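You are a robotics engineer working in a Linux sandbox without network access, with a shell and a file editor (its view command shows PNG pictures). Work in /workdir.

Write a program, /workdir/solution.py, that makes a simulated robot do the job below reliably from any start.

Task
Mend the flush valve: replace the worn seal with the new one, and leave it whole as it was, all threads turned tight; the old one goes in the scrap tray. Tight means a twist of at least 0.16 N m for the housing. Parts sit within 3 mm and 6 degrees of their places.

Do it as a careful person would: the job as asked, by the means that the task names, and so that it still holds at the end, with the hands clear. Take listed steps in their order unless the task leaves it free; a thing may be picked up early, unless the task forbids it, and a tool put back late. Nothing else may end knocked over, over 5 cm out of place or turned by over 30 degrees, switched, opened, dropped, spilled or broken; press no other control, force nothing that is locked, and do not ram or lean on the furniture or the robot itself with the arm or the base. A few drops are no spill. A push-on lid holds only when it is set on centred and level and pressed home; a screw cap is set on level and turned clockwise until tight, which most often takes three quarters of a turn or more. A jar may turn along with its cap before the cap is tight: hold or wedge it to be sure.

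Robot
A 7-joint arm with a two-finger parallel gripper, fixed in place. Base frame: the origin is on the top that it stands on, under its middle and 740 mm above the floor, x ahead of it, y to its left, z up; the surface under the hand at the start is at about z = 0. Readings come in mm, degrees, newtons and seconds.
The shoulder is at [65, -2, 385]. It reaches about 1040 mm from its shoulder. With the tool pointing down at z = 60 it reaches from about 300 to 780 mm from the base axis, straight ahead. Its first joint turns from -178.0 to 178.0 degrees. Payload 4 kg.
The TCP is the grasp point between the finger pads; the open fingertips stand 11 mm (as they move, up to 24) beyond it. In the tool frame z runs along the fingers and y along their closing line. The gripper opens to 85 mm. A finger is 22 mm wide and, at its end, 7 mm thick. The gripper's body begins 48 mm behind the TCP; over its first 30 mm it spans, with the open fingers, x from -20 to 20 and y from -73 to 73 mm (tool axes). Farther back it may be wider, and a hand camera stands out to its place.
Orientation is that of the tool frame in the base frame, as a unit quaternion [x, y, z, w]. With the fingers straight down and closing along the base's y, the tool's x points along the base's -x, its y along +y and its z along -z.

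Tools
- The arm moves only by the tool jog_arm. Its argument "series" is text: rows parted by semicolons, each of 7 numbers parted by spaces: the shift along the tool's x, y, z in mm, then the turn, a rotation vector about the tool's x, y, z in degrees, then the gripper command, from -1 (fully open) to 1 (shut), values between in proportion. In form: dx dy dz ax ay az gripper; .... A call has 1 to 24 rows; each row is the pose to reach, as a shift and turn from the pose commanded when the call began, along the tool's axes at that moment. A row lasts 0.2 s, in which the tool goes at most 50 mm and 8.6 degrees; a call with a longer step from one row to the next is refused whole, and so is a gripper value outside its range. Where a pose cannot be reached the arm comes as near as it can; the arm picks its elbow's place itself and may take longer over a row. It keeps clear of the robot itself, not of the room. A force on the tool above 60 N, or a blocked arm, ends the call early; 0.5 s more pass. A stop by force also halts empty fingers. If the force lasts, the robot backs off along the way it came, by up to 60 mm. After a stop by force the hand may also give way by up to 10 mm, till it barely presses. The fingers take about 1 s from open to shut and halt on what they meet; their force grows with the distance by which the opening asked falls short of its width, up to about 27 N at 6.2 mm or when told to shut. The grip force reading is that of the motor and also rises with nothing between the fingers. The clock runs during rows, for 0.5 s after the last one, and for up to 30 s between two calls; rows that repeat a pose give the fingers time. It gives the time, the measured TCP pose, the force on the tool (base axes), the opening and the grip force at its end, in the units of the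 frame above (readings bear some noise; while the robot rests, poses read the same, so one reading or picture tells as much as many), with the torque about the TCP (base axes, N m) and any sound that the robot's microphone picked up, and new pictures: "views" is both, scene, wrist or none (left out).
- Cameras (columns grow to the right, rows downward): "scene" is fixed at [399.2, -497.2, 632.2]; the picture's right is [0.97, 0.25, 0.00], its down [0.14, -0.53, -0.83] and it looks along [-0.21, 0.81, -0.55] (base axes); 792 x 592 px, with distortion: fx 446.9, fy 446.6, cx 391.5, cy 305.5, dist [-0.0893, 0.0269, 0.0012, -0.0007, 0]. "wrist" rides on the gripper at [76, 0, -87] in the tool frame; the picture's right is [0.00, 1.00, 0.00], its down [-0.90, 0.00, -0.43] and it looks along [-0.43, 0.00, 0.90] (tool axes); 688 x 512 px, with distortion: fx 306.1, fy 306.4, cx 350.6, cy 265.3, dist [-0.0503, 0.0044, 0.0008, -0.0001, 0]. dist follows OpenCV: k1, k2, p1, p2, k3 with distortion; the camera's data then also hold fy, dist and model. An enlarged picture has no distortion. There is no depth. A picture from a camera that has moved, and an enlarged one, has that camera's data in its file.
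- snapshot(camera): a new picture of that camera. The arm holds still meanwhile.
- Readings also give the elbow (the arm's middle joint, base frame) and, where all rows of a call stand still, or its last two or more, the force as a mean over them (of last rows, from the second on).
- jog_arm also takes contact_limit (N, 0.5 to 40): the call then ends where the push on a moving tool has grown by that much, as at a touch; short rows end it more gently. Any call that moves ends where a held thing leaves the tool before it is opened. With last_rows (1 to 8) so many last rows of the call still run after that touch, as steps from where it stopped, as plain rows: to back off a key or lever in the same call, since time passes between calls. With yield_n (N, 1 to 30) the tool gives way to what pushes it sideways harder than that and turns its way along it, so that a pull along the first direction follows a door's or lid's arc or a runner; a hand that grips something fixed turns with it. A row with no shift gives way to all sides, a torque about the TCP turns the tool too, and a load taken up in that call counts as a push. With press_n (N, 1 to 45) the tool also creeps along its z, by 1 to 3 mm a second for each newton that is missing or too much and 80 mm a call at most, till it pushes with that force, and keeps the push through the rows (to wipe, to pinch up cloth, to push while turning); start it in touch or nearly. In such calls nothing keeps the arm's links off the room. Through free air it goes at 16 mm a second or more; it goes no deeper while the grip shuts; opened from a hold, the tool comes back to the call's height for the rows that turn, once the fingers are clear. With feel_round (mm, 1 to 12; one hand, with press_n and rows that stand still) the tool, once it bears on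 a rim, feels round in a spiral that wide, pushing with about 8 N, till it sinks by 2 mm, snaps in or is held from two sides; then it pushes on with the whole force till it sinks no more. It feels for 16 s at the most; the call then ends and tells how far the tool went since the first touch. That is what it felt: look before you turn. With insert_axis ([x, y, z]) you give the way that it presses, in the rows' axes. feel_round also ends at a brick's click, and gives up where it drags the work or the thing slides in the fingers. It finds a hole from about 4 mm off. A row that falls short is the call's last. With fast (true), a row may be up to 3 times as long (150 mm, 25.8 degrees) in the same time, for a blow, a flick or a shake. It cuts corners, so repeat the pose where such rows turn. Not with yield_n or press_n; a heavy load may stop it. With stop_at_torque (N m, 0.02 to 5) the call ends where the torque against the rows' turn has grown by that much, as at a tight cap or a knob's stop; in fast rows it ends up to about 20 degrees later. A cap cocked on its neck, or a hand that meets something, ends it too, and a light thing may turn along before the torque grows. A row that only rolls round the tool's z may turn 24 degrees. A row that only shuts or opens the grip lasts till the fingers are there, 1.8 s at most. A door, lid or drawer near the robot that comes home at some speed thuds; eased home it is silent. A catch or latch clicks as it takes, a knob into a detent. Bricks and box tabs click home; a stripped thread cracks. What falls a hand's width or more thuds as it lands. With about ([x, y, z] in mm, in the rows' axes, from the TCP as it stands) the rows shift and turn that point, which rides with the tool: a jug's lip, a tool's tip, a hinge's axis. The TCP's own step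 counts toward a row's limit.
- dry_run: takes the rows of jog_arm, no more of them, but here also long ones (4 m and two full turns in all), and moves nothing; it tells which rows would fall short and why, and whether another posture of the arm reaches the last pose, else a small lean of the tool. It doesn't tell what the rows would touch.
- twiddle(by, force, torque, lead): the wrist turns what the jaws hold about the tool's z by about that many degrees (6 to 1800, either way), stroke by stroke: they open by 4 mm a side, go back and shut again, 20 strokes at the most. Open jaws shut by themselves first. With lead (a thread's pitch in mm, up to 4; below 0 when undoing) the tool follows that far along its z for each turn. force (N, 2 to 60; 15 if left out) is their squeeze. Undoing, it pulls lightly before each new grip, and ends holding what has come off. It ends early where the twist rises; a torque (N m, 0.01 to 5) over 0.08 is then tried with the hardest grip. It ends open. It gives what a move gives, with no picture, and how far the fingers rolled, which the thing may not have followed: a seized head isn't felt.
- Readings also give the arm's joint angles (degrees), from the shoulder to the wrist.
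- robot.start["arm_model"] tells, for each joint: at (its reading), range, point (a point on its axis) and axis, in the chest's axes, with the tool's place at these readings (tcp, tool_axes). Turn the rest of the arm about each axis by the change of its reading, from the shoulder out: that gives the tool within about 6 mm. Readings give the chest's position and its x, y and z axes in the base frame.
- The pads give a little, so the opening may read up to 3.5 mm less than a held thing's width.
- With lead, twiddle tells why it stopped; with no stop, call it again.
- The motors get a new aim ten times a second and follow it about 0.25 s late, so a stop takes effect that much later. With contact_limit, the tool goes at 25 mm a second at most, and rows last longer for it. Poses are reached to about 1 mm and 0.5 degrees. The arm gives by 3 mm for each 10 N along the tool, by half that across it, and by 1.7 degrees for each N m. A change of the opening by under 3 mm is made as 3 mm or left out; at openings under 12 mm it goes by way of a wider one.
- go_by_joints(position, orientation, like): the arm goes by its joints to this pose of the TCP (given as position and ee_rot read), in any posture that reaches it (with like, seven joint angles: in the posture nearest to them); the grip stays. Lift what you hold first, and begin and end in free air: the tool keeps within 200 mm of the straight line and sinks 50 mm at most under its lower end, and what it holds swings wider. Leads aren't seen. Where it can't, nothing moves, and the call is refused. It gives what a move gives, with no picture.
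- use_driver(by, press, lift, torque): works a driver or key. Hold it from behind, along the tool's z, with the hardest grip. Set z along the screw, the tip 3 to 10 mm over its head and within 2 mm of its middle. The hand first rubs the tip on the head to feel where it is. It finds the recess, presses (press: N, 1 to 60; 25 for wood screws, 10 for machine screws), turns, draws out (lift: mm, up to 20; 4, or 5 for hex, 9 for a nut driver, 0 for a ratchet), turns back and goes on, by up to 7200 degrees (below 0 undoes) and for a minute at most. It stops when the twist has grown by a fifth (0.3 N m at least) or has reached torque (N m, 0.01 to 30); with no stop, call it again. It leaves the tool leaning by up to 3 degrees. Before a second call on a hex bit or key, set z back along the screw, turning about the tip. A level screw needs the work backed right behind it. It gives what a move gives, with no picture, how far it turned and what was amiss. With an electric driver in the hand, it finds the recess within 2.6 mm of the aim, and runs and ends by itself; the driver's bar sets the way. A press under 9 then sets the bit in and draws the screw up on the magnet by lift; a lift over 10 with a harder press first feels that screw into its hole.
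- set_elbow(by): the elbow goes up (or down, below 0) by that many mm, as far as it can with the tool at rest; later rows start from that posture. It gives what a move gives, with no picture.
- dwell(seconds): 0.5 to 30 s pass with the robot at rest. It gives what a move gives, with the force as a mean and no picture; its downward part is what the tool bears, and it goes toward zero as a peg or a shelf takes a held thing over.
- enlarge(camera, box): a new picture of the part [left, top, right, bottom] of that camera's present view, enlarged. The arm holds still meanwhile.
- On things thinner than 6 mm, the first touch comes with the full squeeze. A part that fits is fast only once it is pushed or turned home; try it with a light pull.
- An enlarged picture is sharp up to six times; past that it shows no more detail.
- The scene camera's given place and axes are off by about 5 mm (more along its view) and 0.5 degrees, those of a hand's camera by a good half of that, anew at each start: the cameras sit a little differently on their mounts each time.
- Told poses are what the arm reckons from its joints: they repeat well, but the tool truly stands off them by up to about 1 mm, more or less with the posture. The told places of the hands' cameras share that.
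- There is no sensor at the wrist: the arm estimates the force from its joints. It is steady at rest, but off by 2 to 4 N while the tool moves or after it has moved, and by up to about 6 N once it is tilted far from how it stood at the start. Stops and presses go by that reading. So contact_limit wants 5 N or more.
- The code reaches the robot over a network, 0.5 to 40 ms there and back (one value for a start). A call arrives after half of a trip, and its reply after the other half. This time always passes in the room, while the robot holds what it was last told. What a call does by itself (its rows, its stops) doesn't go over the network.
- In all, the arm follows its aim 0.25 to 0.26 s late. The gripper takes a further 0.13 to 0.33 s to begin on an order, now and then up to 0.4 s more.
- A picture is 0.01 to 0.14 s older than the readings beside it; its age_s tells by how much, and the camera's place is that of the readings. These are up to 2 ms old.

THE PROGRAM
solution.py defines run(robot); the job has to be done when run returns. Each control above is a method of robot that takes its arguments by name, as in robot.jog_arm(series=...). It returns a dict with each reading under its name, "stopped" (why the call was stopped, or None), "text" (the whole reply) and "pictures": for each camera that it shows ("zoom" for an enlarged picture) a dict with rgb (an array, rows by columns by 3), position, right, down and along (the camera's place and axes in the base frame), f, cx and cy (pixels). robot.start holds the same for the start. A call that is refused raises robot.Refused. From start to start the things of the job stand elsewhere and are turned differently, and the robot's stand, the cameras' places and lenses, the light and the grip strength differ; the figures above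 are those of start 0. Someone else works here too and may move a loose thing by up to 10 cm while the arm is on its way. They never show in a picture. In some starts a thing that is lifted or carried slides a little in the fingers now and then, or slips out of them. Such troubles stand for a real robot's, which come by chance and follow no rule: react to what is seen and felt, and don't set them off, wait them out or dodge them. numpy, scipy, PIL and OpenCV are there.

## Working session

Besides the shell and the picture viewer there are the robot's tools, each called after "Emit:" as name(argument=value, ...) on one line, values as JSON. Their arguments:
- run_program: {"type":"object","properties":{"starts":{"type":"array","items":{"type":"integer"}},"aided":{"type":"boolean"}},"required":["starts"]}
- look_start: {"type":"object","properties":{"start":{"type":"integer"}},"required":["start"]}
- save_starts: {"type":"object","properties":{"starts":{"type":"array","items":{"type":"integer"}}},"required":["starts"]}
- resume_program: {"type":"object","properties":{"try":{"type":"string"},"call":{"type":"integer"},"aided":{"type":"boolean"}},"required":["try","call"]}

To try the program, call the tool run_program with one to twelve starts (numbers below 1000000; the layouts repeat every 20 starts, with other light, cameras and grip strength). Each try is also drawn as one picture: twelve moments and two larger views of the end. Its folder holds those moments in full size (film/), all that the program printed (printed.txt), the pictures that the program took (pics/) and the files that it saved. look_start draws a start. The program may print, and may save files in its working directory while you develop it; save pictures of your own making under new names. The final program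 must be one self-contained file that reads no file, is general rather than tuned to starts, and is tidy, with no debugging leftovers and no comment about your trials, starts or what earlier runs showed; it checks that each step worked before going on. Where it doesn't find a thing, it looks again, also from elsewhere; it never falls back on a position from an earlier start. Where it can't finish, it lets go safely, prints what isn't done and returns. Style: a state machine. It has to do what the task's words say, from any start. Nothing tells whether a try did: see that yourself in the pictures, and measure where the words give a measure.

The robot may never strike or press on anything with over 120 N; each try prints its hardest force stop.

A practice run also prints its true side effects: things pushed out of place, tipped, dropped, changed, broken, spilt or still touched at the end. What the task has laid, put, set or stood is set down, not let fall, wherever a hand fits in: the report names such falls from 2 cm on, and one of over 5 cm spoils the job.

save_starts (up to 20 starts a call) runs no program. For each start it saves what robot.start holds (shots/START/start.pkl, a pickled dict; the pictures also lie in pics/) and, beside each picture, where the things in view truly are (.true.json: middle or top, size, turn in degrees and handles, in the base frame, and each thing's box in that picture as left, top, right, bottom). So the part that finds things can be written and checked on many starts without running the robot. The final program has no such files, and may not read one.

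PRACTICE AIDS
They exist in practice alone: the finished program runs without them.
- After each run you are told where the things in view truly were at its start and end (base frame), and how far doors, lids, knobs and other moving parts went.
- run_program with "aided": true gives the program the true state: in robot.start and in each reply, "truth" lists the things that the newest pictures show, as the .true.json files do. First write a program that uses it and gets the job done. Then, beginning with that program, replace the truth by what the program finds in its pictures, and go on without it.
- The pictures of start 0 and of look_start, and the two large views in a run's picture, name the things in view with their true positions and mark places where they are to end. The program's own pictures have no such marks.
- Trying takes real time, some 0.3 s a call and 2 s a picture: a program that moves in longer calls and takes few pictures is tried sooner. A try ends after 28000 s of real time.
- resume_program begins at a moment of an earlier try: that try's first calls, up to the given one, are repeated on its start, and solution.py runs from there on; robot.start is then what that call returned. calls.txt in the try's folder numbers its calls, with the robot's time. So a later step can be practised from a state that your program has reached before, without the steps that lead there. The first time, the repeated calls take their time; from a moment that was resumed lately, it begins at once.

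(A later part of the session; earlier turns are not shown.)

```bash
cd /workdir; cat src/10_vision.py src/15_shapes.py src/17_eyes.py
```

```text
# ---------------------------------------------------------------- pictures

def unit(v):
    return np.asarray(v, float) / np.linalg.norm(v, axis=-1, keepdims=True)


def at(xy, z):
    return np.array([xy[0], xy[1], z], float)


def wood_tint(rgb):
    """Log colour of the bench top: the commonest warm tint in a picture."""
    logs = np.log(cv2.blur(rgb, (5, 5))[::3, ::3].reshape(-1, 3) + DARK_OFFSET)
    u, v = logs[:, 0] - logs[:, 1], logs[:, 2] - logs[:, 1]
    warm = (u - v > 0.38) & (u > 0.12) & (v < -0.15) & (u - v < 1.0)
    return np.median(logs[warm], axis=0) if warm.sum() > 300 else WOOD_TINT


class View:
    """A picture with its camera. Colours are told relative to the bench top."""

    def __init__(self, picture, tint, mount=np.zeros(6)):
        self.rgb = picture["rgb"]
        self.tint = tint
        self.told_position = np.array(picture["position"], float)
        told = np.column_stack([picture["right"], picture["down"], picture["along"]])
        self.told_axes = Rot.from_matrix(told).as_matrix()
        self.focal = np.array([picture["f"], picture.get("fy", picture["f"])], float)
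        self.centre = np.array([picture["cx"], picture["cy"]], float)
        self.dist = np.array(picture.get("dist", np.zeros(5)), float)
        self.size = np.array(self.rgb.shape[1::-1])
        self.hidden = np.zeros(self.rgb.shape[:2], bool)
        self.signals = {}
        self.remount(mount)

    def remount(self, mount):
        """Corrects the camera by a shift (mm) and a turn (degrees) in its own axes."""
        self.position = self.told_position + self.told_axes @ mount[:3]
        self.axes = self.told_axes @ Rot.from_rotvec(mount[3:], degrees=True).as_matrix()

    def project(self, points):
        local = (points - self.position) @ self.axes
        x, y = np.moveaxis((local[..., :2] / np.maximum(local[..., 2:], 1e-3)).clip(-2.0, 2.0), -1, 0)
        k1, k2, p1, p2, k3 = self.dist
        r2 = x * x + y * y
        radial = 1 + r2 * (k1 + r2 * (k2 + r2 * k3))
        bent = np.stack([x * radial + 2 * p1 * x * y + p2 * (r2 + 2 * x * x),
                         y * radial + p1 * (r2 + 2 * y * y) + 2 * p2 * x * y], axis=-1)
        return bent * self.focal + self.centre

    def on_level(self, pixels, z):
        """Where the rays through these pixels meet the height z."""
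        plain = (np.atleast_2d(pixels) - self.centre) / self.focal
        flat = cv2.undistortPoints(plain[:, None], np.eye(3), self.dist)[:, 0]
        rays = np.column_stack([flat, np.ones(len(flat))]) @ self.axes.T
        reach = (z - self.position[2]) / np.minimum(rays[:, 2], -1e-3)
        return self.position + rays * reach[:, None]

    def shows(self, pixels, margin=1):
        return np.all((pixels >= margin) & (pixels <= self.size - 1 - margin), axis=-1)

    def scale(self, point):
        """Pixels per mm at a point."""
        return self.focal[0] / max((point - self.position) @ self.axes[:, 2], 1.0)

    def signal(self, name):
        """A picture that is positive where the named colour is, and negative elsewhere."""
        if "light" not in self.signals:
            smooth = cv2.GaussianBlur(self.rgb.astype(np.float32), (0, 0), 0.9)
            logs = np.log(smooth + DARK_OFFSET) - self.tint.astype(np.float32)
            self.signals.update(light=logs.mean(axis=2), u=logs[..., 0] - logs[..., 1],
                                v=logs[..., 2] - logs[..., 1])
        if name not in self.signals:
            self.signals[name] = COLOURS[name](*(self.signals[k] for k in ("light", "u", "v")))
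        return self.signals[name]

    def fill(self, hulls):
        """The mask of the pixels that these convex bodies cover, each given by its corners."""
        mask = np.zeros(self.rgb.shape[:2], np.uint8)
        for corners in hulls:
            outline = cv2.convexHull(np.round(self.project(corners) * 8).astype(np.int32))
            cv2.fillConvexPoly(mask, outline, 1, shift=3)
        return mask > 0

    def lookup(self, mask, pixels):
        column, row = np.moveaxis(np.round(pixels).astype(int).clip(0, self.size - 1), -1, 0)
        return mask[row, column]

    def edges_along(self, pixels, normals, steps):
        """How strong an edge is at each step (half a pixel apart) along each normal."""
        if "logs" not in self.signals:
            self.signals["logs"] = np.log(cv2.GaussianBlur(self.rgb.astype(np.float32), (0, 0), 1.0) + 25)
        steps = np.concatenate([steps[:2] - 1, steps, steps[-2:] + 1])
        places = (pixels[:, None] + normals[:, None] * steps[:, None]).astype(np.float32)
        line = cv2.remap(self.signals["logs"], places[..., 0], places[..., 1], cv2.INTER_CUBIC,
                         borderMode=cv2.BORDER_REPLICATE)
        change = line[:, 4:] - line[:, :-4]
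        tint = change - change.mean(axis=2, keepdims=True)
        return np.sqrt((change ** 2 + 4 * tint ** 2).sum(axis=2))

# ---------------------------------------------------------------- round parts in pictures

def turn_between(a, b):
    """The shortest rotation that takes the unit vector a to b."""
    normal = np.cross(a, b)
    sine = np.linalg.norm(normal)
    about = normal / sine if sine > 1e-9 else np.array([1.0, 0.0, 0.0])
    return Rot.from_rotvec(about * np.arctan2(sine, np.dot(a, b)))


@dataclass
class Pose:
    """Where a round part is: the middle of its foot, its axis, and how a grip has squashed it."""
    foot: np.ndarray
    axis: np.ndarray = field(default_factory=UP.copy)
    squash: np.ndarray = field(default_factory=lambda: np.zeros((3, 3)))

    @property
    def tilt(self):
        return np.degrees(np.arccos(np.clip(self.axis[2], -1, 1)))

    @property
    def frame(self):
        return (np.eye(3) - self.squash) @ turn_between(UP, self.axis).as_matrix()

    def point(self, height):
        return self.foot + height * self.axis

    def place(self, local):
        return self.foot + local @ self.frame.T

    def moved(self, position, rotation):
        """This pose, taken from a frame at that position and rotation to the frame that holds it."""
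        turn = rotation.as_matrix()
        return Pose(position + turn @ self.foot, turn @ self.axis, turn @ self.squash @ turn.T)


def circle(radius, height, count=48):
    angles = np.linspace(0, 2 * np.pi, count, endpoint=False)
    return np.column_stack([radius * np.cos(angles), radius * np.sin(angles), np.full(count, height)])


def heading(angle, tilt=90.0):
    """The unit vector that is tilted from the upright toward an azimuth."""
    return Rot.from_euler("yz", [tilt, angle], degrees=True).apply(UP)


def underside(part, pose):
    return min(pose.place(circle(r, h))[:, 2].min() for r, h in part.profile)


def resting(part, place, axis):
    """The pose of a part with this axis, its middle over a place and its lowest point at that height."""
    pose = Pose(-axis * part.height / 2, axis)
    return Pose(pose.foot + place - underside(part, pose) * UP, axis)


def silhouette(view, profile, pose):
    rings = [pose.place(circle(r, h)) for r, h in profile]
    return view.fill(np.vstack(pair) for pair in zip(rings, rings[1:]))


def overlap(view, part, pose, ignored):
    """How well the part's colour fills its silhouette and no more, from 0 to 1."""
    def share(name, profile):
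        inside = silhouette(view, profile, pose) & ~ignored
        return (view.signal(name)[inside] > 0).sum() / max(inside.sum(), 1)

    mask = silhouette(view, part.coloured or part.profile, pose)
    seen = mask & ~ignored
    if seen.sum() < max(0.35 * mask.sum(), 12):
        return 0.0
    reach = 2 * int(0.2 * np.sqrt(mask.sum())) + 3
    near = cv2.dilate(mask.astype(np.uint8), np.ones((reach, reach), np.uint8)) > 0
    colour = (view.signal(part.colour) > 0) & near & ~ignored
    side_on = abs(unit(pose.point(part.height / 2) - view.position) @ pose.axis) < 0.65
    weight = share(*part.mark) if part.mark and side_on else 1.0
    if part.coloured:
        above = [(r, h) for r, h in part.profile if h >= part.coloured[-1][1] and r < part.radius]
        seen &= colour | ~silhouette(view, above, pose)
        weight *= 1 - share("wood", part.profile)
    return weight * (seen & colour).sum() / max((seen | colour).sum(), 1)


def search(view, part, places, axis, ignored):
    """The likeliest few poses of a part, by its colour, that rest with this axis on these places."""
    profile = part.coloured or part.profile
    pose = Pose(-axis * (profile[0][1] + profile[-1][1]) / 2, axis)
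    whole = pose.place(np.vstack([circle(r, h, 12) for r, h in part.profile]))
    inner = pose.place(np.vstack([circle(0.85 * r, h, 12) for r, h in profile]))
    outer = pose.place(np.vstack([circle(r + 25, h, 12) for r, h in profile]))
    middles = places - whole[:, 2].min() * UP
    colour = (view.signal(part.colour) > 0) & ~ignored
    near = cv2.dilate(colour.astype(np.uint8), np.ones((9, 9), np.uint8)) > 0
    pixels = view.project(middles)
    middles = middles[view.shows(pixels) & view.lookup(near, pixels)]

    def share(mask, points):
        return view.lookup(mask, view.project(middles[:, None] + points)).mean(axis=1)

    scores = share(colour, inner) - 0.7 * share(colour, outer) - share(view.signal("wood") > 0, 0.85 * whole)
    found = []
    while len(found) < 3 and len(scores) and scores.max() > 0.15:
        close = np.linalg.norm(middles - middles[np.argmax(scores)], axis=1) < part.radius
        best = close & (scores > scores.max() - 0.03)
        found.append(Pose(pose.foot + middles[best].mean(axis=0), axis))
        scores[close] = -1.0
    return found


def places_round(xy, reach, level=0.0):
    """A grid of places within reach of a point, at one height."""
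    ticks = np.arange(-reach, reach + 1, np.clip(reach / 40, 3, 8))
    offsets = np.stack(np.meshgrid(ticks, ticks, [0.0]), axis=-1).reshape(-1, 3)
    places = at(xy, level) + offsets[np.linalg.norm(offsets, axis=1) <= reach]
    away = np.hypot(places[:, 0], places[:, 1])
    return places[(away > WORK_RANGE[0]) & (away < WORK_RANGE[1])]


def contour(view, part, pose):
    """The points of a part that make edges in a picture, in its own frame, and the edges' ways."""
    eye = np.linalg.solve(pose.frame, view.position - pose.foot)
    points = [circle(r, h, 24 + int(3 * r)) for r, h in part.profile]
    ways = [np.cross(UP, ring) for ring in points]
    away, toward = np.hypot(*eye[:2]), np.arctan2(eye[1], eye[0])
    for (radius, low), (_, high) in zip(part.profile, part.profile[1:]):
        if high - low > 5 and away > radius:
            for angle in toward + np.arccos(radius / away) * np.array([-1, 1]):
                heights = np.arange(low + 1.5, high - 1, 2.5)
                points.append(at(radius * np.array([np.cos(angle), np.sin(angle)]), 0) + np.outer(heights, UP))
                ways.append(np.tile(UP, (len(heights), 1)))
    points, ways = np.vstack(points), np.vstack(ways)
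    steps = np.concatenate([np.arange(-3, 3, 0.3), np.arange(3, 150, 1.5)])
    rays = points[:, None] + unit(eye - points)[:, None] * steps[:, None]
    radii, heights = np.transpose(part.profile)
    inside = np.hypot(rays[..., 0], rays[..., 1]) < np.interp(rays[..., 2], heights, radii, 0, 0) - 0.03
    keep = ~inside.any(axis=1) & ~((points[:, 2] > part.loose[0]) & (points[:, 2] < part.loose[1]))
    rims = [circle(r, h, 40) for r, h in part.rims if (eye[2] - h if h else -eye[2]) > 0.5 * away]
    return np.vstack([points[keep], *rims]), unit(np.vstack([ways[keep], *(np.cross(UP, r) for r in rims)]))


def fit(view, part, guess, freedom, closing=np.zeros(3)):
    """Fits a part to the edges in a picture. Gives its pose and the share of its contour found.

    freedom: how far it may be off sideways, in height, in tilt and in squash along closing.
    """
    spread = np.array([freedom[0], freedom[0], freedom[1], freedom[2], freedom[2], freedom[3]])
    pivot = min(part.grip, part.height)
    scale = view.scale(guess.point(pivot))

    def posed(change):
        shift, tip, squash = np.split(change * spread, [3, 5])
        axis = Rot.from_rotvec(guess.frame[:, :2] @ tip, degrees=True).apply(guess.axis)
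        return Pose(guess.point(pivot) + shift - pivot * axis, axis,
                    guess.squash + squash * np.outer(closing, closing))

    def probe(change, reach):
        """The edges across the contour, and how the contour moves across itself with the pose."""
        pose = posed(change)
        points, ways = contour(view, part, pose)
        pixels = view.project(pose.place(points))
        normals = unit(view.project(pose.place(points + 0.1 * ways)) - pixels)[:, ::-1] * [1, -1]
        slopes = np.column_stack([((view.project(posed(change + 0.01 * e).place(points)) - pixels)
                                   * normals).sum(axis=1) / 0.01 for e in np.eye(6)])
        usable = view.shows(pixels, 4) & ~view.lookup(view.hidden, pixels)
        if usable.sum() < 15:
            raise LookupError
        steps = np.arange(-int(reach) - 1, int(reach) + 1.1, 0.5)
        return steps, view.edges_along(pixels[usable], normals[usable], steps), slopes[usable]

    def coarse():
        """The best of many random poses, by the edges that they lie on."""
        steps, strength, slopes = probe(np.zeros(6), 14 * scale)
        ridges = strength * (strength >= ndimage.maximum_filter1d(strength, 5))
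        nearness = ndimage.maximum_filter1d(np.clip(ridges / CLEAR_EDGE / 2, 0, 1), 2 * int(scale) + 3)
        random, best = np.random.default_rng(0), np.zeros((1, 6))
        for width in (1.0, 0.4, 0.15):
            trials = np.vstack([best, np.resize(best, (4000, 6)) + width * random.normal(size=(4000, 6))])
            index = np.round(2 * (trials @ slopes.T - steps[0])).astype(int).clip(0, len(steps) - 1)
            scores = nearness[np.arange(len(slopes)), index].mean(axis=1) - 0.012 * (trials ** 2).sum(axis=1)
            best = trials[np.argsort(-scores)[:40]]
        return best[0]

    try:
        change = coarse()
        for window in (1.5, 1.0, 0.7, 0.7):
            reach = max(window * scale, 2.0)
            steps, strength, slopes = probe(change, reach)
            index = np.argmax(strength * np.exp(-0.5 * (steps / reach) ** 2), axis=1).clip(1, len(steps) - 2)
            before, peak, after = (strength[np.arange(len(index)), index + k] for k in (-1, 0, 1))
            between = (0.5 * (after - before) / np.maximum(2 * peak - before - after, 1e-6)).clip(-2, 2)
            miss, clear = -steps[index] - 0.5 * between, np.clip(peak / CLEAR_EDGE - 0.5, 0, 1)
            for _ in range(3):
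                weights = clear / (1 + (miss / (0.3 * reach)) ** 2) ** 2 * 400 / scale ** 2 / len(miss)
                more = -np.linalg.solve(slopes.T * weights @ slopes + np.eye(6), slopes.T * weights @ miss + change)
                change, miss = change + more, miss + slopes @ more
    except LookupError:
        return guess, 0.0
    return posed(change), np.mean((np.abs(miss) < max(0.4 * scale, 0.9)) & (peak > CLEAR_EDGE))

# ---------------------------------------------------------------- the cameras

def fingertips(width):
    """How far the fingertips stand beyond the TCP at an opening."""
    return 24.0 - 13.0 * (width / FULL_OPENING) ** 2.5


def hand_hulls(width):
    """Convex bodies that cover what the hand's camera sees of the gripper, in the tool frame."""
    def plate(half, inner, outer, z):
        return [(x, y, z) for x in (-half, half) for y in (inner, outer)]

    pad, tip = width / 2, fingertips(width)
    finger = [plate(12.5, pad - 0.5, pad + 9, tip + 1.5) + plate(12.5, pad - 0.5, pad + 9, tip - 40),
              plate(14, pad + 5, pad + 16, tip - 13) + plate(19, pad + 2, pad + 28, tip - 46),
              plate(19, pad + 2, pad + 28, tip - 44) + plate(19, 9, 72, -68)]
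    body = plate(10, -50, 50, -47) + plate(41, -50, 50, -65)
    return [np.array(hull) * [1, side, 1] for hull in finger for side in (-1, 1)] + [np.array(body)]


class Eyes:
    """Takes pictures, and knows how the hand's camera sits on its mount."""

    def __init__(self, robot, arm):
        self.robot, self.arm = robot, arm
        self.mounts = {"wrist": np.zeros(6), "scene": np.zeros(6)}
        pictures = robot.start["pictures"]
        self.tints = {camera: wood_tint(pictures[camera]["rgb"]) for camera in self.mounts}
        self.first = {camera: self.view(camera, pictures[camera]) for camera in self.mounts}
        self.first_tool = arm.position, arm.rotation

    def view(self, camera, picture):
        arm = self.arm
        view = View(picture, self.tints[camera], self.mounts[camera])
        view.hidden = view.fill(arm.position + arm.rotation.apply(hull) for hull in hand_hulls(arm.width))
        return view

    def look(self, camera="wrist", over_bench=False):
        """A whole picture. One that is mostly of the bench also renews the bench's tint."""
        picture = self.robot.snapshot(camera=camera)["pictures"][camera]
        if over_bench:
            self.tints[camera] = wood_tint(picture["rgb"])
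        return self.view(camera, picture)

    def close_up(self, part, poses):
        """An enlarged picture by the hand's camera that shows a part in any of these poses."""
        points = np.vstack([pose.place(circle(r + 8, h, 16)) for pose in poses for r, h in part.profile])
        in_tool = self.arm.rotation.inv().apply(points - self.arm.position)
        camera = self.first["wrist"]
        pixels = camera.project(self.first_tool[0] + self.first_tool[1].apply(in_tool))
        low, high = pixels.min(axis=0), pixels.max(axis=0)
        half = np.clip(((high - low + 16) / camera.size).max(), 0.2, 0.95) * camera.size / 2
        middle = np.clip((low + high) / 2, half, camera.size - half)
        box = [int(value) for value in (*(middle - half), *(middle + half))]
        return self.view("wrist", self.robot.enlarge(camera="wrist", box=box)["pictures"]["zoom"])

    def measure(self, part, guesses, freedom, least=LEAST_CONTOUR):
        """The pose, near one of the guesses, that fits a close-up best; None if the part isn't there."""
        view = self.close_up(part, guesses)
        best, best_score = None, 0.0
        for guess in guesses:
            pose, found = fit(view, part, guess, freedom, self.arm.rotation.apply([0, 1, 0]))
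            filled = overlap(view, part, pose, view.hidden)
            if found > least and filled > LEAST_OVERLAP and found + filled > best_score:
                best, best_score = pose, found + filled
        return best

    def calibrate(self, sightings, height):
        """Corrects the mount from (view, point) sightings of one point at a known height; gives its place."""
        def misses(unknown):
            mount, place = unknown[:6], at(unknown[6:8], height + unknown[8])
            terms = [unknown[:3] / 3.0, unknown[3:6] / 0.35, unknown[8:] / 0.7]
            for view, point in sightings:
                view.remount(mount)
                seen = (point - view.told_position) @ view.told_axes
                miss = (place - view.position) @ view.axes - seen
                depth = miss @ unit(seen)
                terms += [(miss - depth * unit(seen)) / 0.25, [depth / (4e-5 * seen @ seen)]]
            return np.concatenate(terms)

        start = np.concatenate([np.zeros(6), np.mean([point[:2] for _, point in sightings], axis=0), [0]])
        solved = least_squares(misses, start, loss="soft_l1", f_scale=2.0).x
        self.mounts["wrist"] = solved[:6]
        return solved[6:8]
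```

```bash
cd /workdir; cat src/20_bench.py src/30_arm.py; cat /tmp/lg.py /tmp/v.py
```

```text
# ---------------------------------------------------------------- the bench and what stands on it

def level_discs(centres, radii, axis, side):
    """Level discs (x, y, z, radius) over (side 1) or under (side -1) rings with a common axis."""
    return np.column_stack([centres + side * np.hypot(*axis[:2]) * np.outer(radii, UP), radii])


def hand_discs(position, rotation, width):
    """Discs under the fingers, the gripper's body, the camera and the wrist."""
    pad, tip = width / 2, fingertips(width)
    pairs = [(pad + 4, tip, 12), (pad + 10, tip - 22, 16), (pad + 14, tip - 44, 20), (50, -46, 28)]
    rings = [(0, side * y, z, radius) for y, z, radius in pairs for side in (-1, 1)]
    rings = np.array(rings + [(0, 0, -46, 40), (78, 0, -65, 28), (-50, 0, -85, 28),
                              (0, 0, -130, 45), (0, 0, -220, 48), (0, 0, -HAND_LENGTH, 60)])
    return level_discs(position + rotation.apply(rings[:, :3]), rings[:, 3], rotation.apply(UP), -1)


def part_discs(part, pose, side):
    centres = pose.foot + np.outer(np.linspace(0, part.height, 5), pose.axis)
    return level_discs(centres, np.full(5, part.radius + 18 * (part is TRAY)), pose.axis, side)


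class Bench:
    """Where the parts are, and a map of the top, made of the cells that some picture showed bare."""

    CELL = 10.0
    SPAN = 1100.0

    def __init__(self):
        ticks = np.arange(-self.SPAN, self.SPAN, self.CELL)
        self.cells = np.stack(np.meshgrid(ticks, ticks, [0.0], indexing="ij"), axis=-1)[:, :, 0]
        self.bare = np.zeros(self.cells.shape[:2], bool)
        self.to_edge = self.to_tall = np.zeros(self.bare.shape)
        self.tall = np.zeros((0, 4))
        self.backward, self.back = np.zeros(2), np.inf
        self.valve = None
        self.poses = {}

    def add(self, view):
        pixels = view.project(self.cells)
        ahead = unit(self.cells - view.position) @ view.axes[:, 2] > 0.5
        bare = ahead & view.shows(pixels) & view.lookup((view.signal("wood") > 0) & ~view.hidden, pixels)
        self.bare |= ndimage.binary_opening(bare, np.ones((2, 2)))

    def survey(self, front):
        """Measures the room round each cell. What hides the top, known things aside, counts as tall.

        front: a point before the bench. The wall with its shelf is on the other long side.
        """
        labels, count = ndimage.label(self.bare)
        top = labels == 1 + np.argmax(ndimage.sum(self.bare, labels, range(1, count + 1)))
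        hull = np.zeros(top.shape, np.uint8)
        cv2.fillConvexPoly(hull, cv2.convexHull(np.argwhere(top)[:, ::-1].astype(np.int32)), 1)
        angle = cv2.minAreaRect(self.cells[top][:, :2].astype(np.float32))[2]
        across = heading(angle + 90 * round((azimuth(self.valve) - angle) / 90) + 90)[:2]
        self.backward = across * np.sign((self.valve - front[:2]) @ across)
        depth = self.cells[..., :2] @ self.backward
        self.back = depth[top].max() - SHELF
        hidden = (hull > 0) & ~top & (self.distance(self.valve) > BASE.radius + 15)
        for part, pose in self.poses.items():
            hidden &= self.distance(pose.foot) > 1.3 * part.radius + 20
        hidden = ndimage.binary_opening(hidden, np.ones((5, 5)))
        self.to_edge = ndimage.distance_transform_edt((hull > 0) & (depth < self.back)) * self.CELL
        self.to_tall = ndimage.distance_transform_edt(~hidden) * self.CELL
        outline = self.cells[hidden & ~ndimage.binary_erosion(hidden)]
        self.tall = np.array([(x, y, TALL if np.hypot(x, y) > ROBOT_FOOT[0] else ROBOT_FOOT[1], 0.0)
                              for x, y, _ in outline]).reshape(-1, 4)

    def distance(self, xy):
        return np.linalg.norm(self.cells[..., :2] - xy[:2], axis=2)

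    def lookup(self, table, points):
        index = np.round((points[..., :2] + self.SPAN) / self.CELL).astype(int).clip(0, len(table) - 1)
        return table[index[..., 0], index[..., 1]]

    def seated(self, part):
        return Pose(at(self.valve, part.seat))

    def on_valve(self, pose):
        return np.linalg.norm(pose.foot[:2] - self.valve) < 12 and pose.tilt < 30

    def valve_top(self):
        tops = [pose.point(part.height)[2] for part, pose in self.poses.items() if self.on_valve(pose)]
        return max([BASE.height] + tops)

    def clear_of_shelf(self, xy):
        """The nearest place over which the hand may go high."""
        return xy - max(xy @ self.backward - self.back + 90, 0.0) * self.backward

    def places(self, view, xy, reach, fallen):
        """The places near a point, in plain sight, on which a part may rest or may have fallen."""
        places = places_round(xy, reach)
        if self.to_edge.any():
            sight = places[:, None] + np.linspace(0, TALL / view.position[2], 9)[:, None].clip(0, 1) * (
                view.position - places[:, None])
            places = places[(self.lookup(self.to_edge, places) > 0) & self.lookup(self.to_tall, sight).all(axis=1)]
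        away = np.linalg.norm(places[:, :2] - self.valve, axis=1)
        steps = [places[(away > 20) & (away < r + 10)] + h * UP for r, h in BASE.profile[1:-1:2] if fallen]
        return np.vstack([places[away > 55], *steps])

    def covered(self, view, but):
        """The pixels of the hand, the valve's base and the known things other than one."""
        base = [(r + 2, h) for r, h in BASE.profile[2 if but is HOUSING else 4:]]
        mask = view.hidden | silhouette(view, base, Pose(at(self.valve, 0)))
        for part, pose in self.poses.items():
            if part is not but and part is not TRAY:
                mask = mask | silhouette(view, part.profile, pose)
        return mask

    def gaps(self, discs, but=None):
        """The sideways and the upright gaps between discs of the hand and the tops of all on the bench."""
        tops = np.vstack([[(*self.valve, h, r) for r, h in BASE.profile[1::2]], self.tall,
                          *(part_discs(part, pose, 1) for part, pose in self.poses.items() if part is not but)])
        apart = np.linalg.norm(discs[:, None, :2] - tops[:, :2], axis=2)
        return apart - discs[:, 3:] - tops[:, 3], discs[:, 2:3] - tops[:, 2]

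    def headroom(self, discs):
        """How far the hand is above whatever is under it or close beside it."""
        sideways, upright = self.gaps(discs)
        return upright[sideways < SIDE_ROOM].min(initial=discs[:, 2].min())

    def crowding(self, discs, but):
        """A measure of how near the hand is to things; 0 in free air."""
        gap = np.maximum(*self.gaps(discs, but)).min(axis=1)
        return (4 * np.maximum(15 - gap, 0) ** 2 + 2 * np.maximum(40 - gap, 0)).sum()

    def free_spots(self, part, near, avoided):
        """Places for a part, the best first, each with a cost for want of room and for being far off."""
        away = self.distance(np.zeros(2))
        ways = [self.cells + share * (at(self.valve, 0) - self.cells) for share in (0, 0.25, 0.5)]
        room = [self.to_edge - 100, away - 325, 700 - away, self.distance(self.valve) - 95 - part.radius]
        room += [self.lookup(self.to_tall, way) - 100 for way in ways]
        room += [self.distance(xy) - 60 for xy in avoided]
        for other, pose in self.poses.items():
            if other is not part and not self.on_valve(pose):
                wanted = 115 if other in (TRAY, NEW_SEAL) else 100
                room += [self.distance(pose.point(other.height / 2)) - wanted]
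        cost = 1.2 * self.distance(near) - 10 * np.minimum(np.min(room, axis=0), 15)
        cost -= 0.8 * np.minimum(self.to_edge, 220)
        while True:
            best = np.unravel_index(np.argmin(cost), cost.shape)
            yield self.cells[best], cost[best]
            cost[self.distance(self.cells[best]) < 70] = np.inf

# ---------------------------------------------------------------- the arm

class Trouble(Exception):
    """Something didn't go as planned."""


class Slip(Trouble):
    """The part has left the fingers."""


def azimuth(point):
    return np.degrees(np.arctan2(point[1], point[0]))


def wrapped(angle):
    return (angle + 180.0) % 360.0 - 180.0


def about_z(angle):
    return Rot.from_euler("z", angle, degrees=True)


def pointing_down(point, twist=0.0, lean=None):
    """The tool over a point. Untwisted, its camera is on the far side; a lean tips it outward."""
    if lean is None:
        away = np.hypot(point[0], point[1])
        lean = (away - np.clip(away, *DOWN_REACH)) / 4.5
    return (about_z(azimuth(point)) * Rot.from_euler("y", -lean, degrees=True)
            * about_z(twist) * FLIP)


class Arm:
    """Moves the tool in the base frame, always starting from its measured pose."""

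    def __init__(self, robot):
        self.robot = robot
        self.reply = robot.start
        self.opening = FULL_OPENING

    @property
    def position(self):
        return np.array(self.reply["position"], float)

    @property
    def rotation(self):
        return Rot.from_quat(self.reply["ee_rot"])

    @property
    def width(self):
        return self.reply["grip_width"]

    def series(self, poses):
        """The rows for these poses. A turn runs on past half a circle without a jump."""
        origin, back = self.position, self.rotation.inv()
        grip = np.clip(1 - 2 * self.opening / FULL_OPENING, -1, 1)
        rows, turn = [], np.zeros(3)
        for position, rotation in poses:
            before, turn = turn, (back * rotation).as_rotvec(degrees=True)
            if np.linalg.norm(turn - before) > 180:
                turn = turn - 360 * unit(turn)
            rows.append(" ".join(f"{value:.3f}" for value in (*back.apply(position - origin), *turn, grip)))
        return ";".join(rows)

    def jog(self, poses, **options):
        """Runs rows; tells whether they all ran to their end."""
        self.reply = self.robot.jog_arm(series=self.series(poses), **options)
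        if "left the tool" in (self.reply["stopped"] or ""):
            raise Slip("the part slipped out of the fingers")
        return not self.reply["stopped"] and "out of reach" not in self.reply["text"]

    def line(self, position, rotation, step):
        """The poses along a straight line. The tool rolls the way that its last joint allows."""
        start, held = self.position, self.rotation
        swing = turn_between(held.apply(UP), rotation.apply(UP))
        roll = ((swing * held).inv() * rotation).as_rotvec(degrees=True)[2]
        if abs(roll) > 45:
            last_joint = self.reply["joint angles"][6] - wrapped(azimuth(position) - azimuth(start))
            roll = last_joint - wrapped(last_joint - roll)
        swing = swing.as_rotvec(degrees=True)
        rows = int(max(np.linalg.norm(position - start) / step, (np.linalg.norm(swing) + abs(roll)) / 8.0)) + 1
        return [(start + s * (position - start), Rot.from_rotvec(s * swing, degrees=True) * held * about_z(s * roll))
                for s in np.arange(1, rows + 1) / rows]

    def run_line(self, position, rotation, step, **options):
        """Goes along a straight line; tells whether it got there."""
        rotation = self.rotation if rotation is None else rotation
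        while True:
            poses = self.line(position, rotation, step)
            if not self.jog(poses[:20], **options):
                return False
            if len(poses) <= 20:
                return True

    def move(self, position, rotation=None, step=FREE_STEP):
        """Goes through free air."""
        if not self.run_line(position, rotation, step):
            raise Trouble("the arm didn't get where it was sent")

    def feel_to(self, position, rotation=None, limit=TOUCH):
        """Goes slowly toward a position; tells whether it met something on the way."""
        return not self.run_line(position, rotation, 5.0, contact_limit=limit)

    def settle(self, position, rotation):
        """Goes to a pose nearby and corrects it until its reading is close."""
        for _ in range(4):
            turned = np.degrees((rotation * self.rotation.inv()).magnitude())
            if np.linalg.norm(position - self.position) < 0.4 and turned < 0.3:
                return
            self.move(position, rotation, CARRY_STEP)

    def feel_round(self, radius):
        """Presses lightly and feels round for the hole."""
        self.jog([(self.position, self.rotation)] * 2, press_n=8, feel_round=radius)

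    def open_to(self, opening):
        if opening != self.opening:
            self.opening = opening
            self.jog([(self.position, self.rotation)])

    def reaches(self, position, rotation):
        """Whether the arm can come down to a pose from above."""
        poses = self.line(position + 80 * UP, rotation, 100.0)[::-3][::-1] + [(position, rotation)]
        return "short" not in self.robot.dry_run(series=self.series(poses))["text"]

    def rolled_to(self, angle):
        """The upright tool with its last joint at about this angle."""
        upright = turn_between(self.rotation.apply(UP), -UP) * self.rotation
        return about_z(angle - self.reply["joint angles"][6]) * upright

    def raise_elbow(self):
        """Takes the plain posture, with the elbow over the line from the shoulder to the hand."""
        if abs(self.reply["joint angles"][2]) > 25:
            plain = [azimuth(self.position), 15, 0, 90, 0, 70, 0]
            with suppress(self.robot.Refused):
                self.reply = self.robot.go_by_joints(
                    position=self.reply["position"], orientation=self.reply["ee_rot"], like=plain)

    def twiddle(self, **options):
        """Turns what the jaws hold, stroke by stroke; gives the angle."""
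        self.reply = self.robot.twiddle(**options)
        self.opening = self.width
        return abs(self.reply["fingers rolled"])
import sys,re
# condensed log from the first trouble on: best fit per call only
for d in sys.argv[1:]:
    print('==',d); L=open(d+'/log.txt').read().split('\n')
    i=next((k for k,l in enumerate(L) if 'DROPPED' in l or 'PRINT' in l),len(L)); L=L[max(i-3,0):]
    out=[]; last=None
    for l in L:
        m=re.match(r'   fit (\d+) .*found (\S+) ov (\S+)',l)
        if m:
            sc=float(m[2])+float(m[3]); l=re.sub(r'(overflow sleeve|housing|piston|new seal|worn seal) ','',l)
            if last and last[0]==m[1]:
                last[1].append((sc,l)); last[1].sort(reverse=True); out[-1]=last[1][0][1]+' | 2nd '+re.search(r'tilt.*ov \S+',last[1][1][1])[0]
                continue
            last=(m[1],[(sc,l)])
        else: last=None
        if re.match(r'\[(release|set_down|next_step|withdraw|recover|carry)\]',l) : l=' '.join(l.split()[:2])
        l=l.replace('stopped in row','row').replace('the force on the tool changed','F').replace('(1 is at the shoulder)','')
        out.append(l[:170])
    s='\n'.join(out[:int(__import__('os').environ.get('N',45))]); s=re.sub(r'  +',' ',s); print(s)
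import sys
exec(open('/workdir/dev/lib.py').read())
# usage: v.py out rundir n [n...]  -> best fit at each call number
out=sys.argv[1]; ims=[]; d=None
for a in sys.argv[2:]:
    if not a.isdigit(): d=a; FF=fits(d); continue
    c=[F for F in FF if F['n']==int(a)]
    v=fview(c[0]); sc=[fit(v,F['part'],F['guess'],*F['args'])[1]+overlap(v,F['part'],F['pose'],v.hidden) for F in c]
    F=c[int(np.argmax(sc))]; im=overlay(v,F['part'],F['pose']) if os.environ.get('O','1')=='1' else v.rgb.copy()
    cv2.putText(im,f"{d[-7:]} {a} t{F['pose'].tilt:.0f}",(5,25),0,.9,(255,255,0),2); ims.append(im)
grid(ims,min(len(ims),int(os.environ.get('C',4))),out,float(os.environ.get('S',.47)))
```

Emit:
run_program(starts=[0,5,8,11,14,17])

```text
start 0: the program ran to its end; ended at 455 s after 364 calls; force stops 0; side effects: none; picture: runs/036_start0/film.png
truly, at the start (base frame, mm): new seal middle [538.0, 97.0, 7.0], turned -89.0 degrees; piston middle [400.0, 105.0, 115.0], turned 0.0 degrees; overflow sleeve middle [400.0, 105.0, 174.0], turned 0.0 degrees; housing middle [400.0, 105.0, 90.0], turned 0.0 degrees; worn seal middle [400.0, 105.0, 49.0], turned 0.0 degrees; scrap top [648.0, 123.0, 4.0], turned 166.0 degrees
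truly, at the end (base frame, mm): new seal middle [400.0, 105.0, 49.0], turned -88.0 degrees; piston middle [400.0, 105.0, 115.0], turned 15.0 degrees; overflow sleeve middle [400.0, 106.0, 174.0], turned 0.0 degrees; housing middle [400.0, 105.0, 90.0], turned 11.0 degrees; worn seal middle [649.0, 123.0, 11.0], turned -4.0 degrees; scrap top [650.0, 123.0, 4.0], turned 166.0 degrees; scrap tray middle [650.0, 123.0, 13.0], turned 166.0 degrees; leaflet middle [573.0, 423.0, 133.0], turned 11.0 degrees
insert: the part slipped out of the fingers
DROPPED piston [400.0 104.6 203.4]
carry: injected

start 5: the program ran to its end; ended at 412 s after 306 calls; force stops 0; side effects: none; picture: runs/036_start5/film.png
truly, at the start (base frame, mm): new seal middle [642.0, -14.0, 7.0], turned -25.0 degrees; piston middle [500.0, 55.0, 115.0], turned 0.0 degrees; overflow sleeve middle [500.0, 55.0, 174.0], turned 0.0 degrees; housing middle [500.0, 55.0, 90.0], turned 0.0 degrees; worn seal middle [500.0, 55.0, 49.0], turned 0.0 degrees; scrap top [839.0, 87.0, 4.0], turned 19.0 degrees
truly, at the end (base frame, mm): new seal middle [500.0, 54.0, 49.0], turned -29.0 degrees; piston middle [499.0, 55.0, 115.0], turned 0.0 degrees; overflow sleeve middle [500.0, 55.0, 174.0], turned 4.0 degrees; housing middle [500.0, 55.0, 90.0], turned 11.0 degrees; worn seal middle [826.0, 86.0, 11.0], turned -2.0 degrees; scrap top [838.0, 87.0, 4.0], turned 19.0 degrees; leaflet middle [740.0, 327.0, 133.0], turned 17.0 degrees
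DROPPED piston [499.4 -22.6 203.3]
carry: injected

start 8: the program ran to its end; ended at 405 s after 300 calls; force stops 0; side effects: none; picture: runs/036_start8/film.png
truly, at the start (base frame, mm): new seal middle [697.0, 65.0, 7.0], turned 107.0 degrees; piston middle [500.0, 105.0, 115.0], turned 0.0 degrees; overflow sleeve middle [500.0, 105.0, 174.0], turned 0.0 degrees; housing middle [500.0, 105.0, 90.0], turned 0.0 degrees; worn seal middle [500.0, 105.0, 49.0], turned 0.0 degrees; scrap top [623.0, -44.0, 4.0], turned -168.0 degrees; leaflet middle [513.0, 339.0, 133.0], turned 15.0 degrees
truly, at the end (base frame, mm): new seal middle [500.0, 105.0, 49.0], turned 108.0 degrees; piston middle [501.0, 105.0, 115.0], turned 4.0 degrees; overflow sleeve middle [501.0, 106.0, 174.0], turned -1.0 degrees; housing middle [500.0, 105.0, 90.0], turned 11.0 degrees; worn seal middle [627.0, -40.0, 11.0], turned 14.0 degrees; scrap top [624.0, -44.0, 4.0], turned -168.0 degrees; leaflet middle [513.0, 339.0, 133.0], turned 15.0 degrees; scrap tray middle [624.0, -44.0, 13.0], turned -168.0 degrees
DROPPED piston [562.3 136.3 203.6]
carry: injected

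start 11: the program ran to its end; ended at 423 s after 343 calls; force stops 0; side effects: none; picture: runs/036_start11/film.png
truly, at the start (base frame, mm): new seal middle [375.0, 318.0, 7.0], turned 105.0 degrees; piston middle [244.0, 393.0, 115.0], turned 45.0 degrees; overflow sleeve middle [244.0, 393.0, 174.0], turned 45.0 degrees; housing middle [244.0, 393.0, 90.0], turned 45.0 degrees; worn seal middle [244.0, 393.0, 49.0], turned 45.0 degrees; scrap top [570.0, 517.0, 4.0], turned 41.0 degrees
truly, at the end (base frame, mm): piston middle [244.0, 393.0, 115.0], turned 43.0 degrees; overflow sleeve middle [244.0, 393.0, 174.0], turned 44.0 degrees; housing middle [244.0, 393.0, 90.0], turned 15.0 degrees; worn seal middle [576.0, 520.0, 11.0], turned 15.0 degrees; scrap top [570.0, 517.0, 4.0], turned 41.0 degrees; leaflet middle [194.0, 640.0, 133.0], turned 26.0 degrees
DROPPED piston [237.4 335.9 203.8]
carry: injected
carry: the piston has shifted in the fingers

start 14: the program ran to its end; ended at 371 s after 298 calls; force stops 0; side effects: fv blue on the floor; fv green on the floor; picture: runs/036_start14/film.png
truly, at the start (base frame, mm): new seal middle [720.0, 92.0, 7.0], turned 126.0 degrees; piston middle [500.0, 105.0, 115.0], turned 0.0 degrees; overflow sleeve middle [500.0, 105.0, 174.0], turned 0.0 degrees; housing middle [500.0, 105.0, 90.0], turned 0.0 degrees; worn seal middle [500.0, 105.0, 49.0], turned 0.0 degrees; scrap top [847.0, 34.0, 4.0], turned 61.0 degrees; leaflet middle [603.0, 386.0, 133.0], turned -2.0 degrees
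truly, at the end (base frame, mm): new seal middle [500.0, 105.0, 49.0], turned 145.0 degrees; piston middle [414.0, -54.0, 16.0], turned -110.0 degrees; blue float middle [798.0, -723.0, -727.0], turned 125.0 degrees; green float middle [633.0, -425.0, -730.0], turned 67.0 degrees; overflow sleeve middle [370.0, 101.0, 25.0], turned 0.0 degrees; housing middle [610.0, 21.0, 60.0], turned -150.0 degrees; worn seal middle [835.0, 36.0, 11.0], turned -8.0 degrees; scrap top [847.0, 34.0, 4.0], turned 61.0 degrees
DROPPED piston [470.0  55.7 204.6]
carry: injected
approach: the piston isn't where it was
carry: the piston has shifted in the fingers
approach: the piston isn't where it was
The piston is nowhere to be seen.
Not done: piston on the valve; housing on the valve; overflow sleeve o

start 17: the program ran to its end; ended at 567 s after 456 calls; force stops 0; side effects: none; picture: runs/036_start17/film.png
truly, at the start (base frame, mm): new seal middle [374.0, 511.0, 7.0], turned 133.0 degrees; piston middle [385.0, 322.0, 115.0], turned 45.0 degrees; overflow sleeve middle [385.0, 322.0, 174.0], turned 45.0 degrees; housing middle [385.0, 322.0, 90.0], turned 45.0 degrees; worn seal middle [385.0, 322.0, 49.0], turned 45.0 degrees; scrap top [548.0, 487.0, 4.0], turned -163.0 degrees
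truly, at the end (base frame, mm): new seal middle [385.0, 321.0, 49.0], turned 134.0 degrees; piston middle [385.0, 321.0, 115.0], turned 45.0 degrees; overflow sleeve middle [385.0, 322.0, 174.0], turned 45.0 degrees; housing middle [385.0, 322.0, 90.0], turned 1.0 degrees; worn seal middle [555.0, 490.0, 11.0], turned 32.0 degrees; scrap top [549.0, 488.0, 4.0], turned -163.0 degrees; scrap tray middle [549.0, 488.0, 13.0], turned -163.0 degrees; leaflet middle [258.0, 646.0, 133.0], turned 35.0 degrees
carry: the housing has shifted in the fingers
carry: the housing has shifted in the fingers
DROPPED housing [376.7 269.3 307.6]
carry: injected
```

```bash
cd /workdir; N=70 python3 /tmp/lg.py runs/036_start14; N=40 python3 /tmp/lg.py runs/036_start11 runs/036_start17
```

```text
== runs/036_start14
[lift] 194 t=238.7 piston [429.5 -9.7 122.3] w 22.0 j7 -3.1
[carry] 195
 fit 198 [429.8 -10.3 151.0] moved [ 0.4 0.2 -0.0] tilt 0.4 az 40 found 0.97 ov 0.75
 DROPPED piston [470.0 55.7 204.6]
PRINT carry: injected
[recover] 200
[search] 203 t=245.3 piston [470.2 55.4 244.0] w 85.1 j7 -10.9
 fit 205 [503.1 105.6 140.0] moved [3.1 0.6 1.0] tilt 4.1 az -161 found 0.40 ov 0.00 | 2nd tilt 4.6 az 176 found 0.37 ov 0.00
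[approach] 208 t=253.7 piston [530.1 61.8 430.1] w 85.1 j7 -1.6
 fit 212 [ 372.8 -132.4 22.9] moved [3.9 3.1 0.9] tilt 90.1 az -117 found 0.38 ov 0.53 | 2nd tilt 1.0 az -179 found 0.31 ov 0.59
PRINT approach: the piston isn't where it was
[recover] 212
[search] 214 t=258.1 piston [ 366.5 -145.0 244.3] w 85.1 j7 77.2
 fit 216 [503.3 106.7 138.8] moved [ 3.3 1.7 -0.2] tilt 3.2 az 179 found 0.43 ov 0.00 | 2nd tilt 3.9 az 178 found 0.37 ov 0.00
 by joints [-30.0, -1.6, -3.9, 107.4, -1.8, 54.1, 5.0] None
[approach] 220 t=272.1 piston [ 420.4 -166.3 429.4] w 85.1 j7 5.0
 fit 224 [ 377.1 -123.0 20.1] moved [ 3.6 7.7 -1.9] tilt 90.2 az -117 found 0.92 ov 0.35 | 2nd tilt 90.1 az 63 found 0.51 ov 0.46
[grasp] 224 t=276.1 piston [ 382.6 -136.7 203.6] w 85.1 j7 -68.0
[lift] 234 t=289.4 piston [398.8 -81.9 26.3] w 31.2 j7 -132.2
[carry] 235
 fit 238 [ 374.8 -129.6 135.1] moved [ 1.0 3.2 -0.9] tilt 88.6 az 63 found 0.41 ov 0.28
PRINT carry: the piston has shifted in the fingers
[recover] 238
[carry] 238
[set_down] 246
 ! 251 310.6 [454.1, -66.6, 26.1] row 13: F 31.2
[release] 251
[approach] 254 t=315.1 piston [453.9 -66.0 183.3] w 84.7 j7 135.4
PRINT approach: the piston isn't where it was
[recover] 257
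[search] 259 t=319.7 piston [399.7 -49.9 244.6] w 84.7 j7 47.9
 fit 261 [503.2 107.2 139.5] moved [3.2 2.3 0.5] tilt 3.7 az 178 found 0.42 ov 0.00 | 2nd tilt 3.8 az 174 found 0.38 ov 0.00
 by joints [15.4, 9.7, -2.8, 91.1, 0.3, 79.1, -2.5] None
[search] 278 t=344.6 piston [628.8 -79.3 430.2] w 84.7 j7 4.8
 fit 280 [503.0 107.3 139.0] moved [ 3.0 2.4 -0.0] tilt 3.5 az 176 found 0.42 ov 0.00 | 2nd tilt 3.6 az 171 found 0.36 ov 0.00
PRINT The piston is nowhere to be seen.
[give_up] 296 t=362.8 piston [628.5 -77.0 429.4] w 84.7 j7 5.5
PRINT Not done: piston on the valve; housing on the valve; overflow sleeve on the valve
[withdraw] 296
cpu 12.593090384

== runs/036_start11
[lift] 200 t=227.3 piston [230.0 260.2 122.6] w 21.8 j7 -24.1
[carry] 201
 fit 204 [228.8 259.7 152.3] moved [0.3 0.2 0.4] tilt 0.4 az 21 found 0.98 ov 0.78
 DROPPED piston [237.4 335.9 203.8]
PRINT carry: injected
[recover] 206
[search] 209 t=234.1 piston [237.1 335.7 244.4] w 84.6 j7 -22.4
 fit 211 [244.1 396.7 138.2] moved [ 0.1 4.7 -0.8] tilt 3.8 az -139 found 0.41 ov 0.05 | 2nd tilt 2.5 az -130 found 0.37 ov 0.04
[approach] 214 t=242.1 piston [272.3 384.9 430.3] w 84.6 j7 -12.6
 fit 218 [229.7 318.3 72.4] moved [2.0 3.3 3.4] tilt 1.2 az 102 found 0.59 ov 0.76
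[grasp] 218 t=245.3 piston [228.8 320.3 202.0] w 84.6 j7 46.0
[lift] 227 t=254.9 piston [229.1 318.6 126.0] w 21.8 j7 37.9
[carry] 228
 fit 231 [229.8 318.0 152.7] moved [0.5 0.4 1.4] tilt 0.9 az 147 found 0.53 ov 0.73
PRINT carry: the piston has shifted in the fingers
[recover] 231
[carry] 231
[set_down] 236
 ! 241 265.8 [229.5, 261.5, 114.1] row 13: F 21.8
[release] 241
[approach] 244 t=269.7 piston [229.4 261.9 183.0] w 85.0 j7 45.8
 fit 248 [229.5 262.4 69.7] moved [-1.6 -1.6 0.7] tilt 0.3 az 18 found 0.95 ov 0.83
[grasp] 248 t=272.4 piston [229.8 260.4 203.1] w 85.0 j7 -13.9
[lift] 255 t=280.4 piston [230.2 262.7 122.8] w 21.8 j7 -17.0
[carry] 256
 fit 259 [229.8 262.7 151.5] moved [ 0.3 0.1 -0.4] tilt 0.5 az 10 found 0.97 ov 0.79
 fit 262 [245.0 391.6 148.7] moved [0.2 0.1 0.0] tilt 0.6 az 18 found 0.83 ov 0.86
[insert] 263 t=284.7 piston [245.0 391.9 202.2] w 21.8 j7 -21.6
 ! 267 289.1 [243.5, 392.8, 168.5] row 7: F 21.8
[release] 267
[verify] 270 t=293.0 piston [243.4 392.0 228.9] w 85.0 j7 -22.0
 fit 271 [244.4 392.7 114.9] moved [ 0.4 0.7 -0.1] tilt 0.2 az 5 found 0.99 ov 0.83
[next_step] 271
[approach] 271 t=293.0 housing [243.4 392.0 228.9] w 85.0 j7 -22.0
 fit 276 [358.7 470.0 59.3] moved [-2.5 -2.3 -0.2] tilt 0.2 az -6 found 0.90 ov 0.76
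[grasp] 276 t=295.5 housing [359.0 471.0 163.5] w 85.0 j7 -10.3
[lift] 285 t=304.9 housing [358.5 469.6 111.7] w 58.1 j7 -10.6
[carry] 286
 fit 289 [358.2 469.7 256.1] moved [ 0.4 -0.2 -0.1] tilt 0.2 az -12 found 0.91 ov 0.88
 fit 292 [244.3 392.2 255.1] moved [-0.3 0.1 0.4] tilt 0.2 az -58 found 0.94 ov 0.74
== runs/036_start17
[lift] 229 t=264.8 housing [360.4 179.5 112.3] w 57.6 j7 -12.7
[carry] 230
 fit 233 [359.4 178.0 256.5] moved [-0.2 -0.4 1.9] tilt 1.0 az 148 found 0.41 ov 0.64
PRINT carry: the housing has shifted in the fingers
[recover] 233
[carry] 233
[set_down] 237
 ! 242 276.4 [359.9, 181.0, 134.4] row 8: F 58.0
[release] 242
[approach] 245 t=279.9 housing [359.8 180.7 164.4] w 85.2 j7 -11.7
 fit 249 [358.9 178.4 59.9] moved [-2.4 2.5 0.4] tilt 0.5 az 75 found 0.88 ov 0.75 | 2nd tilt 179.5 az -89 found 0.09 ov 0.67
[grasp] 249 t=282.5 housing [359.9 180.5 184.2] w 85.2 j7 -65.9
[lift] 255 t=290.5 housing [359.0 179.0 112.8] w 58.0 j7 -62.3
[carry] 256
 fit 259 [358.9 178.3 257.2] moved [0.4 0.6 1.3] tilt 0.9 az 111 found 0.50 ov 0.58
PRINT carry: the housing has shifted in the fingers
[recover] 259
[carry] 259
[set_down] 263
 ! 268 301.5 [359.5, 180.1, 132.2] row 9: F 58.0
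[release] 268
[approach] 271 t=304.9 housing [359.2 180.6 164.3] w 85.2 j7 -65.7
 fit 276 [359.9 181.2 59.7] moved [0.4 0.1 0.2] tilt 0.4 az -112 found 0.90 ov 0.88 | 2nd tilt 178.8 az -94 found 0.17 ov 0.80
[grasp] 276 t=310.2 housing [359.6 179.5 184.7] w 85.2 j7 57.0
[lift] 285 t=320.4 housing [359.3 180.4 111.6] w 57.6 j7 47.5
[carry] 286
 fit 289 [360.6 181.3 254.9] moved [ 0.7 -0.3 -0.5] tilt 0.2 az -32 found 0.94 ov 0.70
 DROPPED housing [376.7 269.3 307.6]
PRINT carry: injected
[recover] 291
[search] 294 t=328.0 housing [376.7 269.3 307.6] w 84.8 j7 57.2
 fit 296 [386.3 317.0 116.3] moved [ 0.8 -4.8 2.8] tilt 4.7 az 149 found 0.33 ov 0.45 | 2nd tilt 4.6 az 35 found 0.22 ov 0.55
[approach] 299 t=337.9 housing [426.1 303.1 429.8] w 84.8 j7 -10.5
 fit 303 [365.2 173.6 31.1] moved [-3.5 -7.3 2.1] tilt 92.6 az 87 found 0.73 ov 0.78 | 2nd tilt 87.8 az -93 found 0.43 ov 0.73
[grasp] 303 t=341.7 housing [368.4 174.5 212.9] w 84.8 j7 -78.8
[lift] 313 t=355.1 housing [367.6 213.4 29.7] w 57.6 j7 -112.5
[carry] 314
 fit 317 [365.0 175.8 53.5] moved [ 0.2 1.3 -1.9] tilt 90.5 az 87 found 0.81 ov 0.95
 fit 321 [320.9 120.8 39.2] moved [-0.1 0.6 0.3] tilt 88.1 az 26 found 0.76 ov 0.78
[set_down] 322
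```

View /workdir/runs/036_start14/film.png

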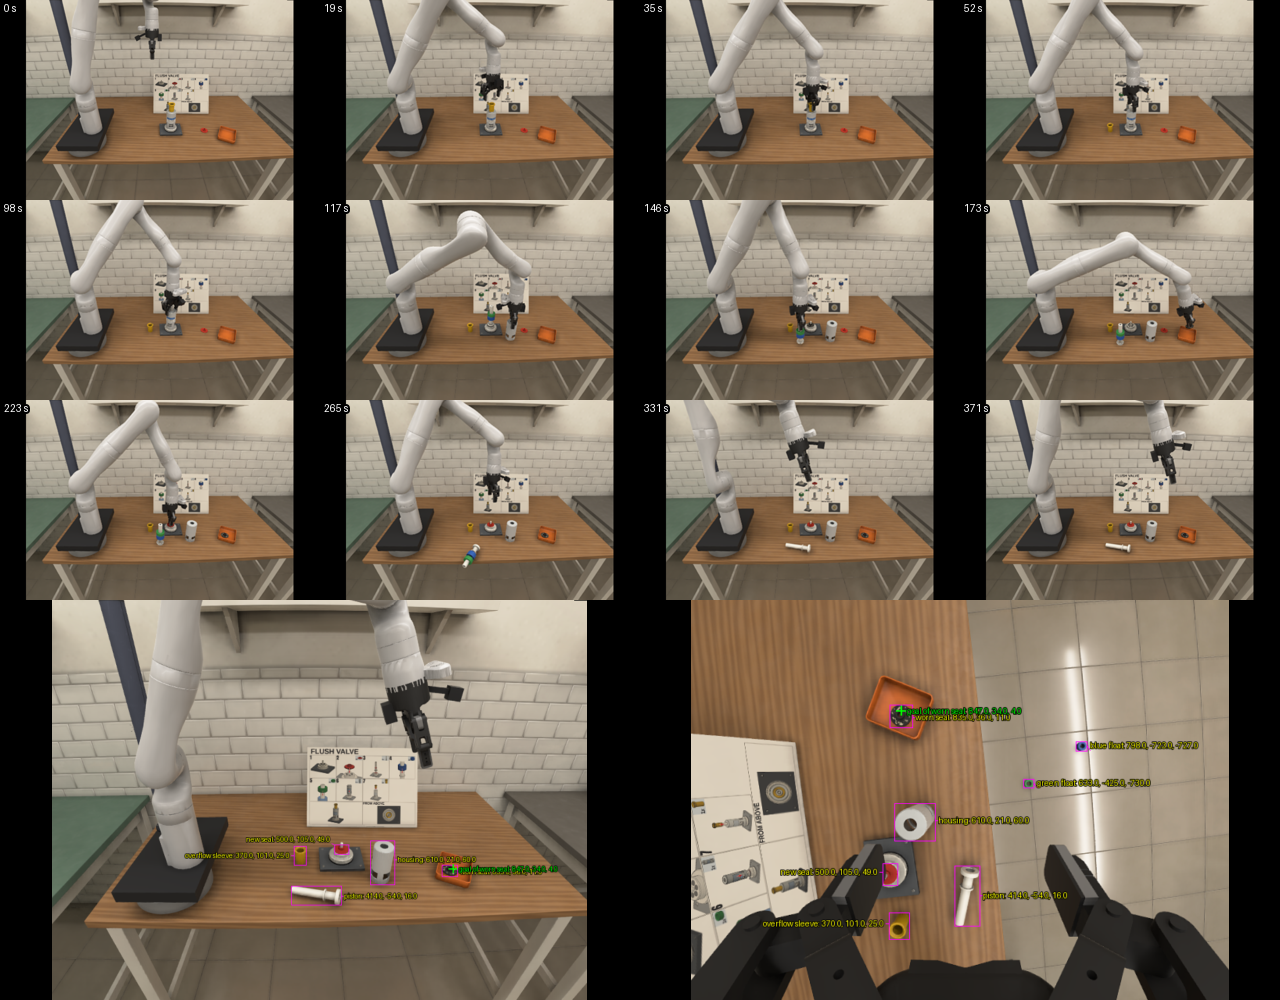

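```bash
cd /workdir; C=3 S=0.62 python3 /tmp/v.py pics/a.png runs/036_start14 224 runs/036_start11 231 259 runs/036_start17 233 259 289
```

```text
(no output)
```

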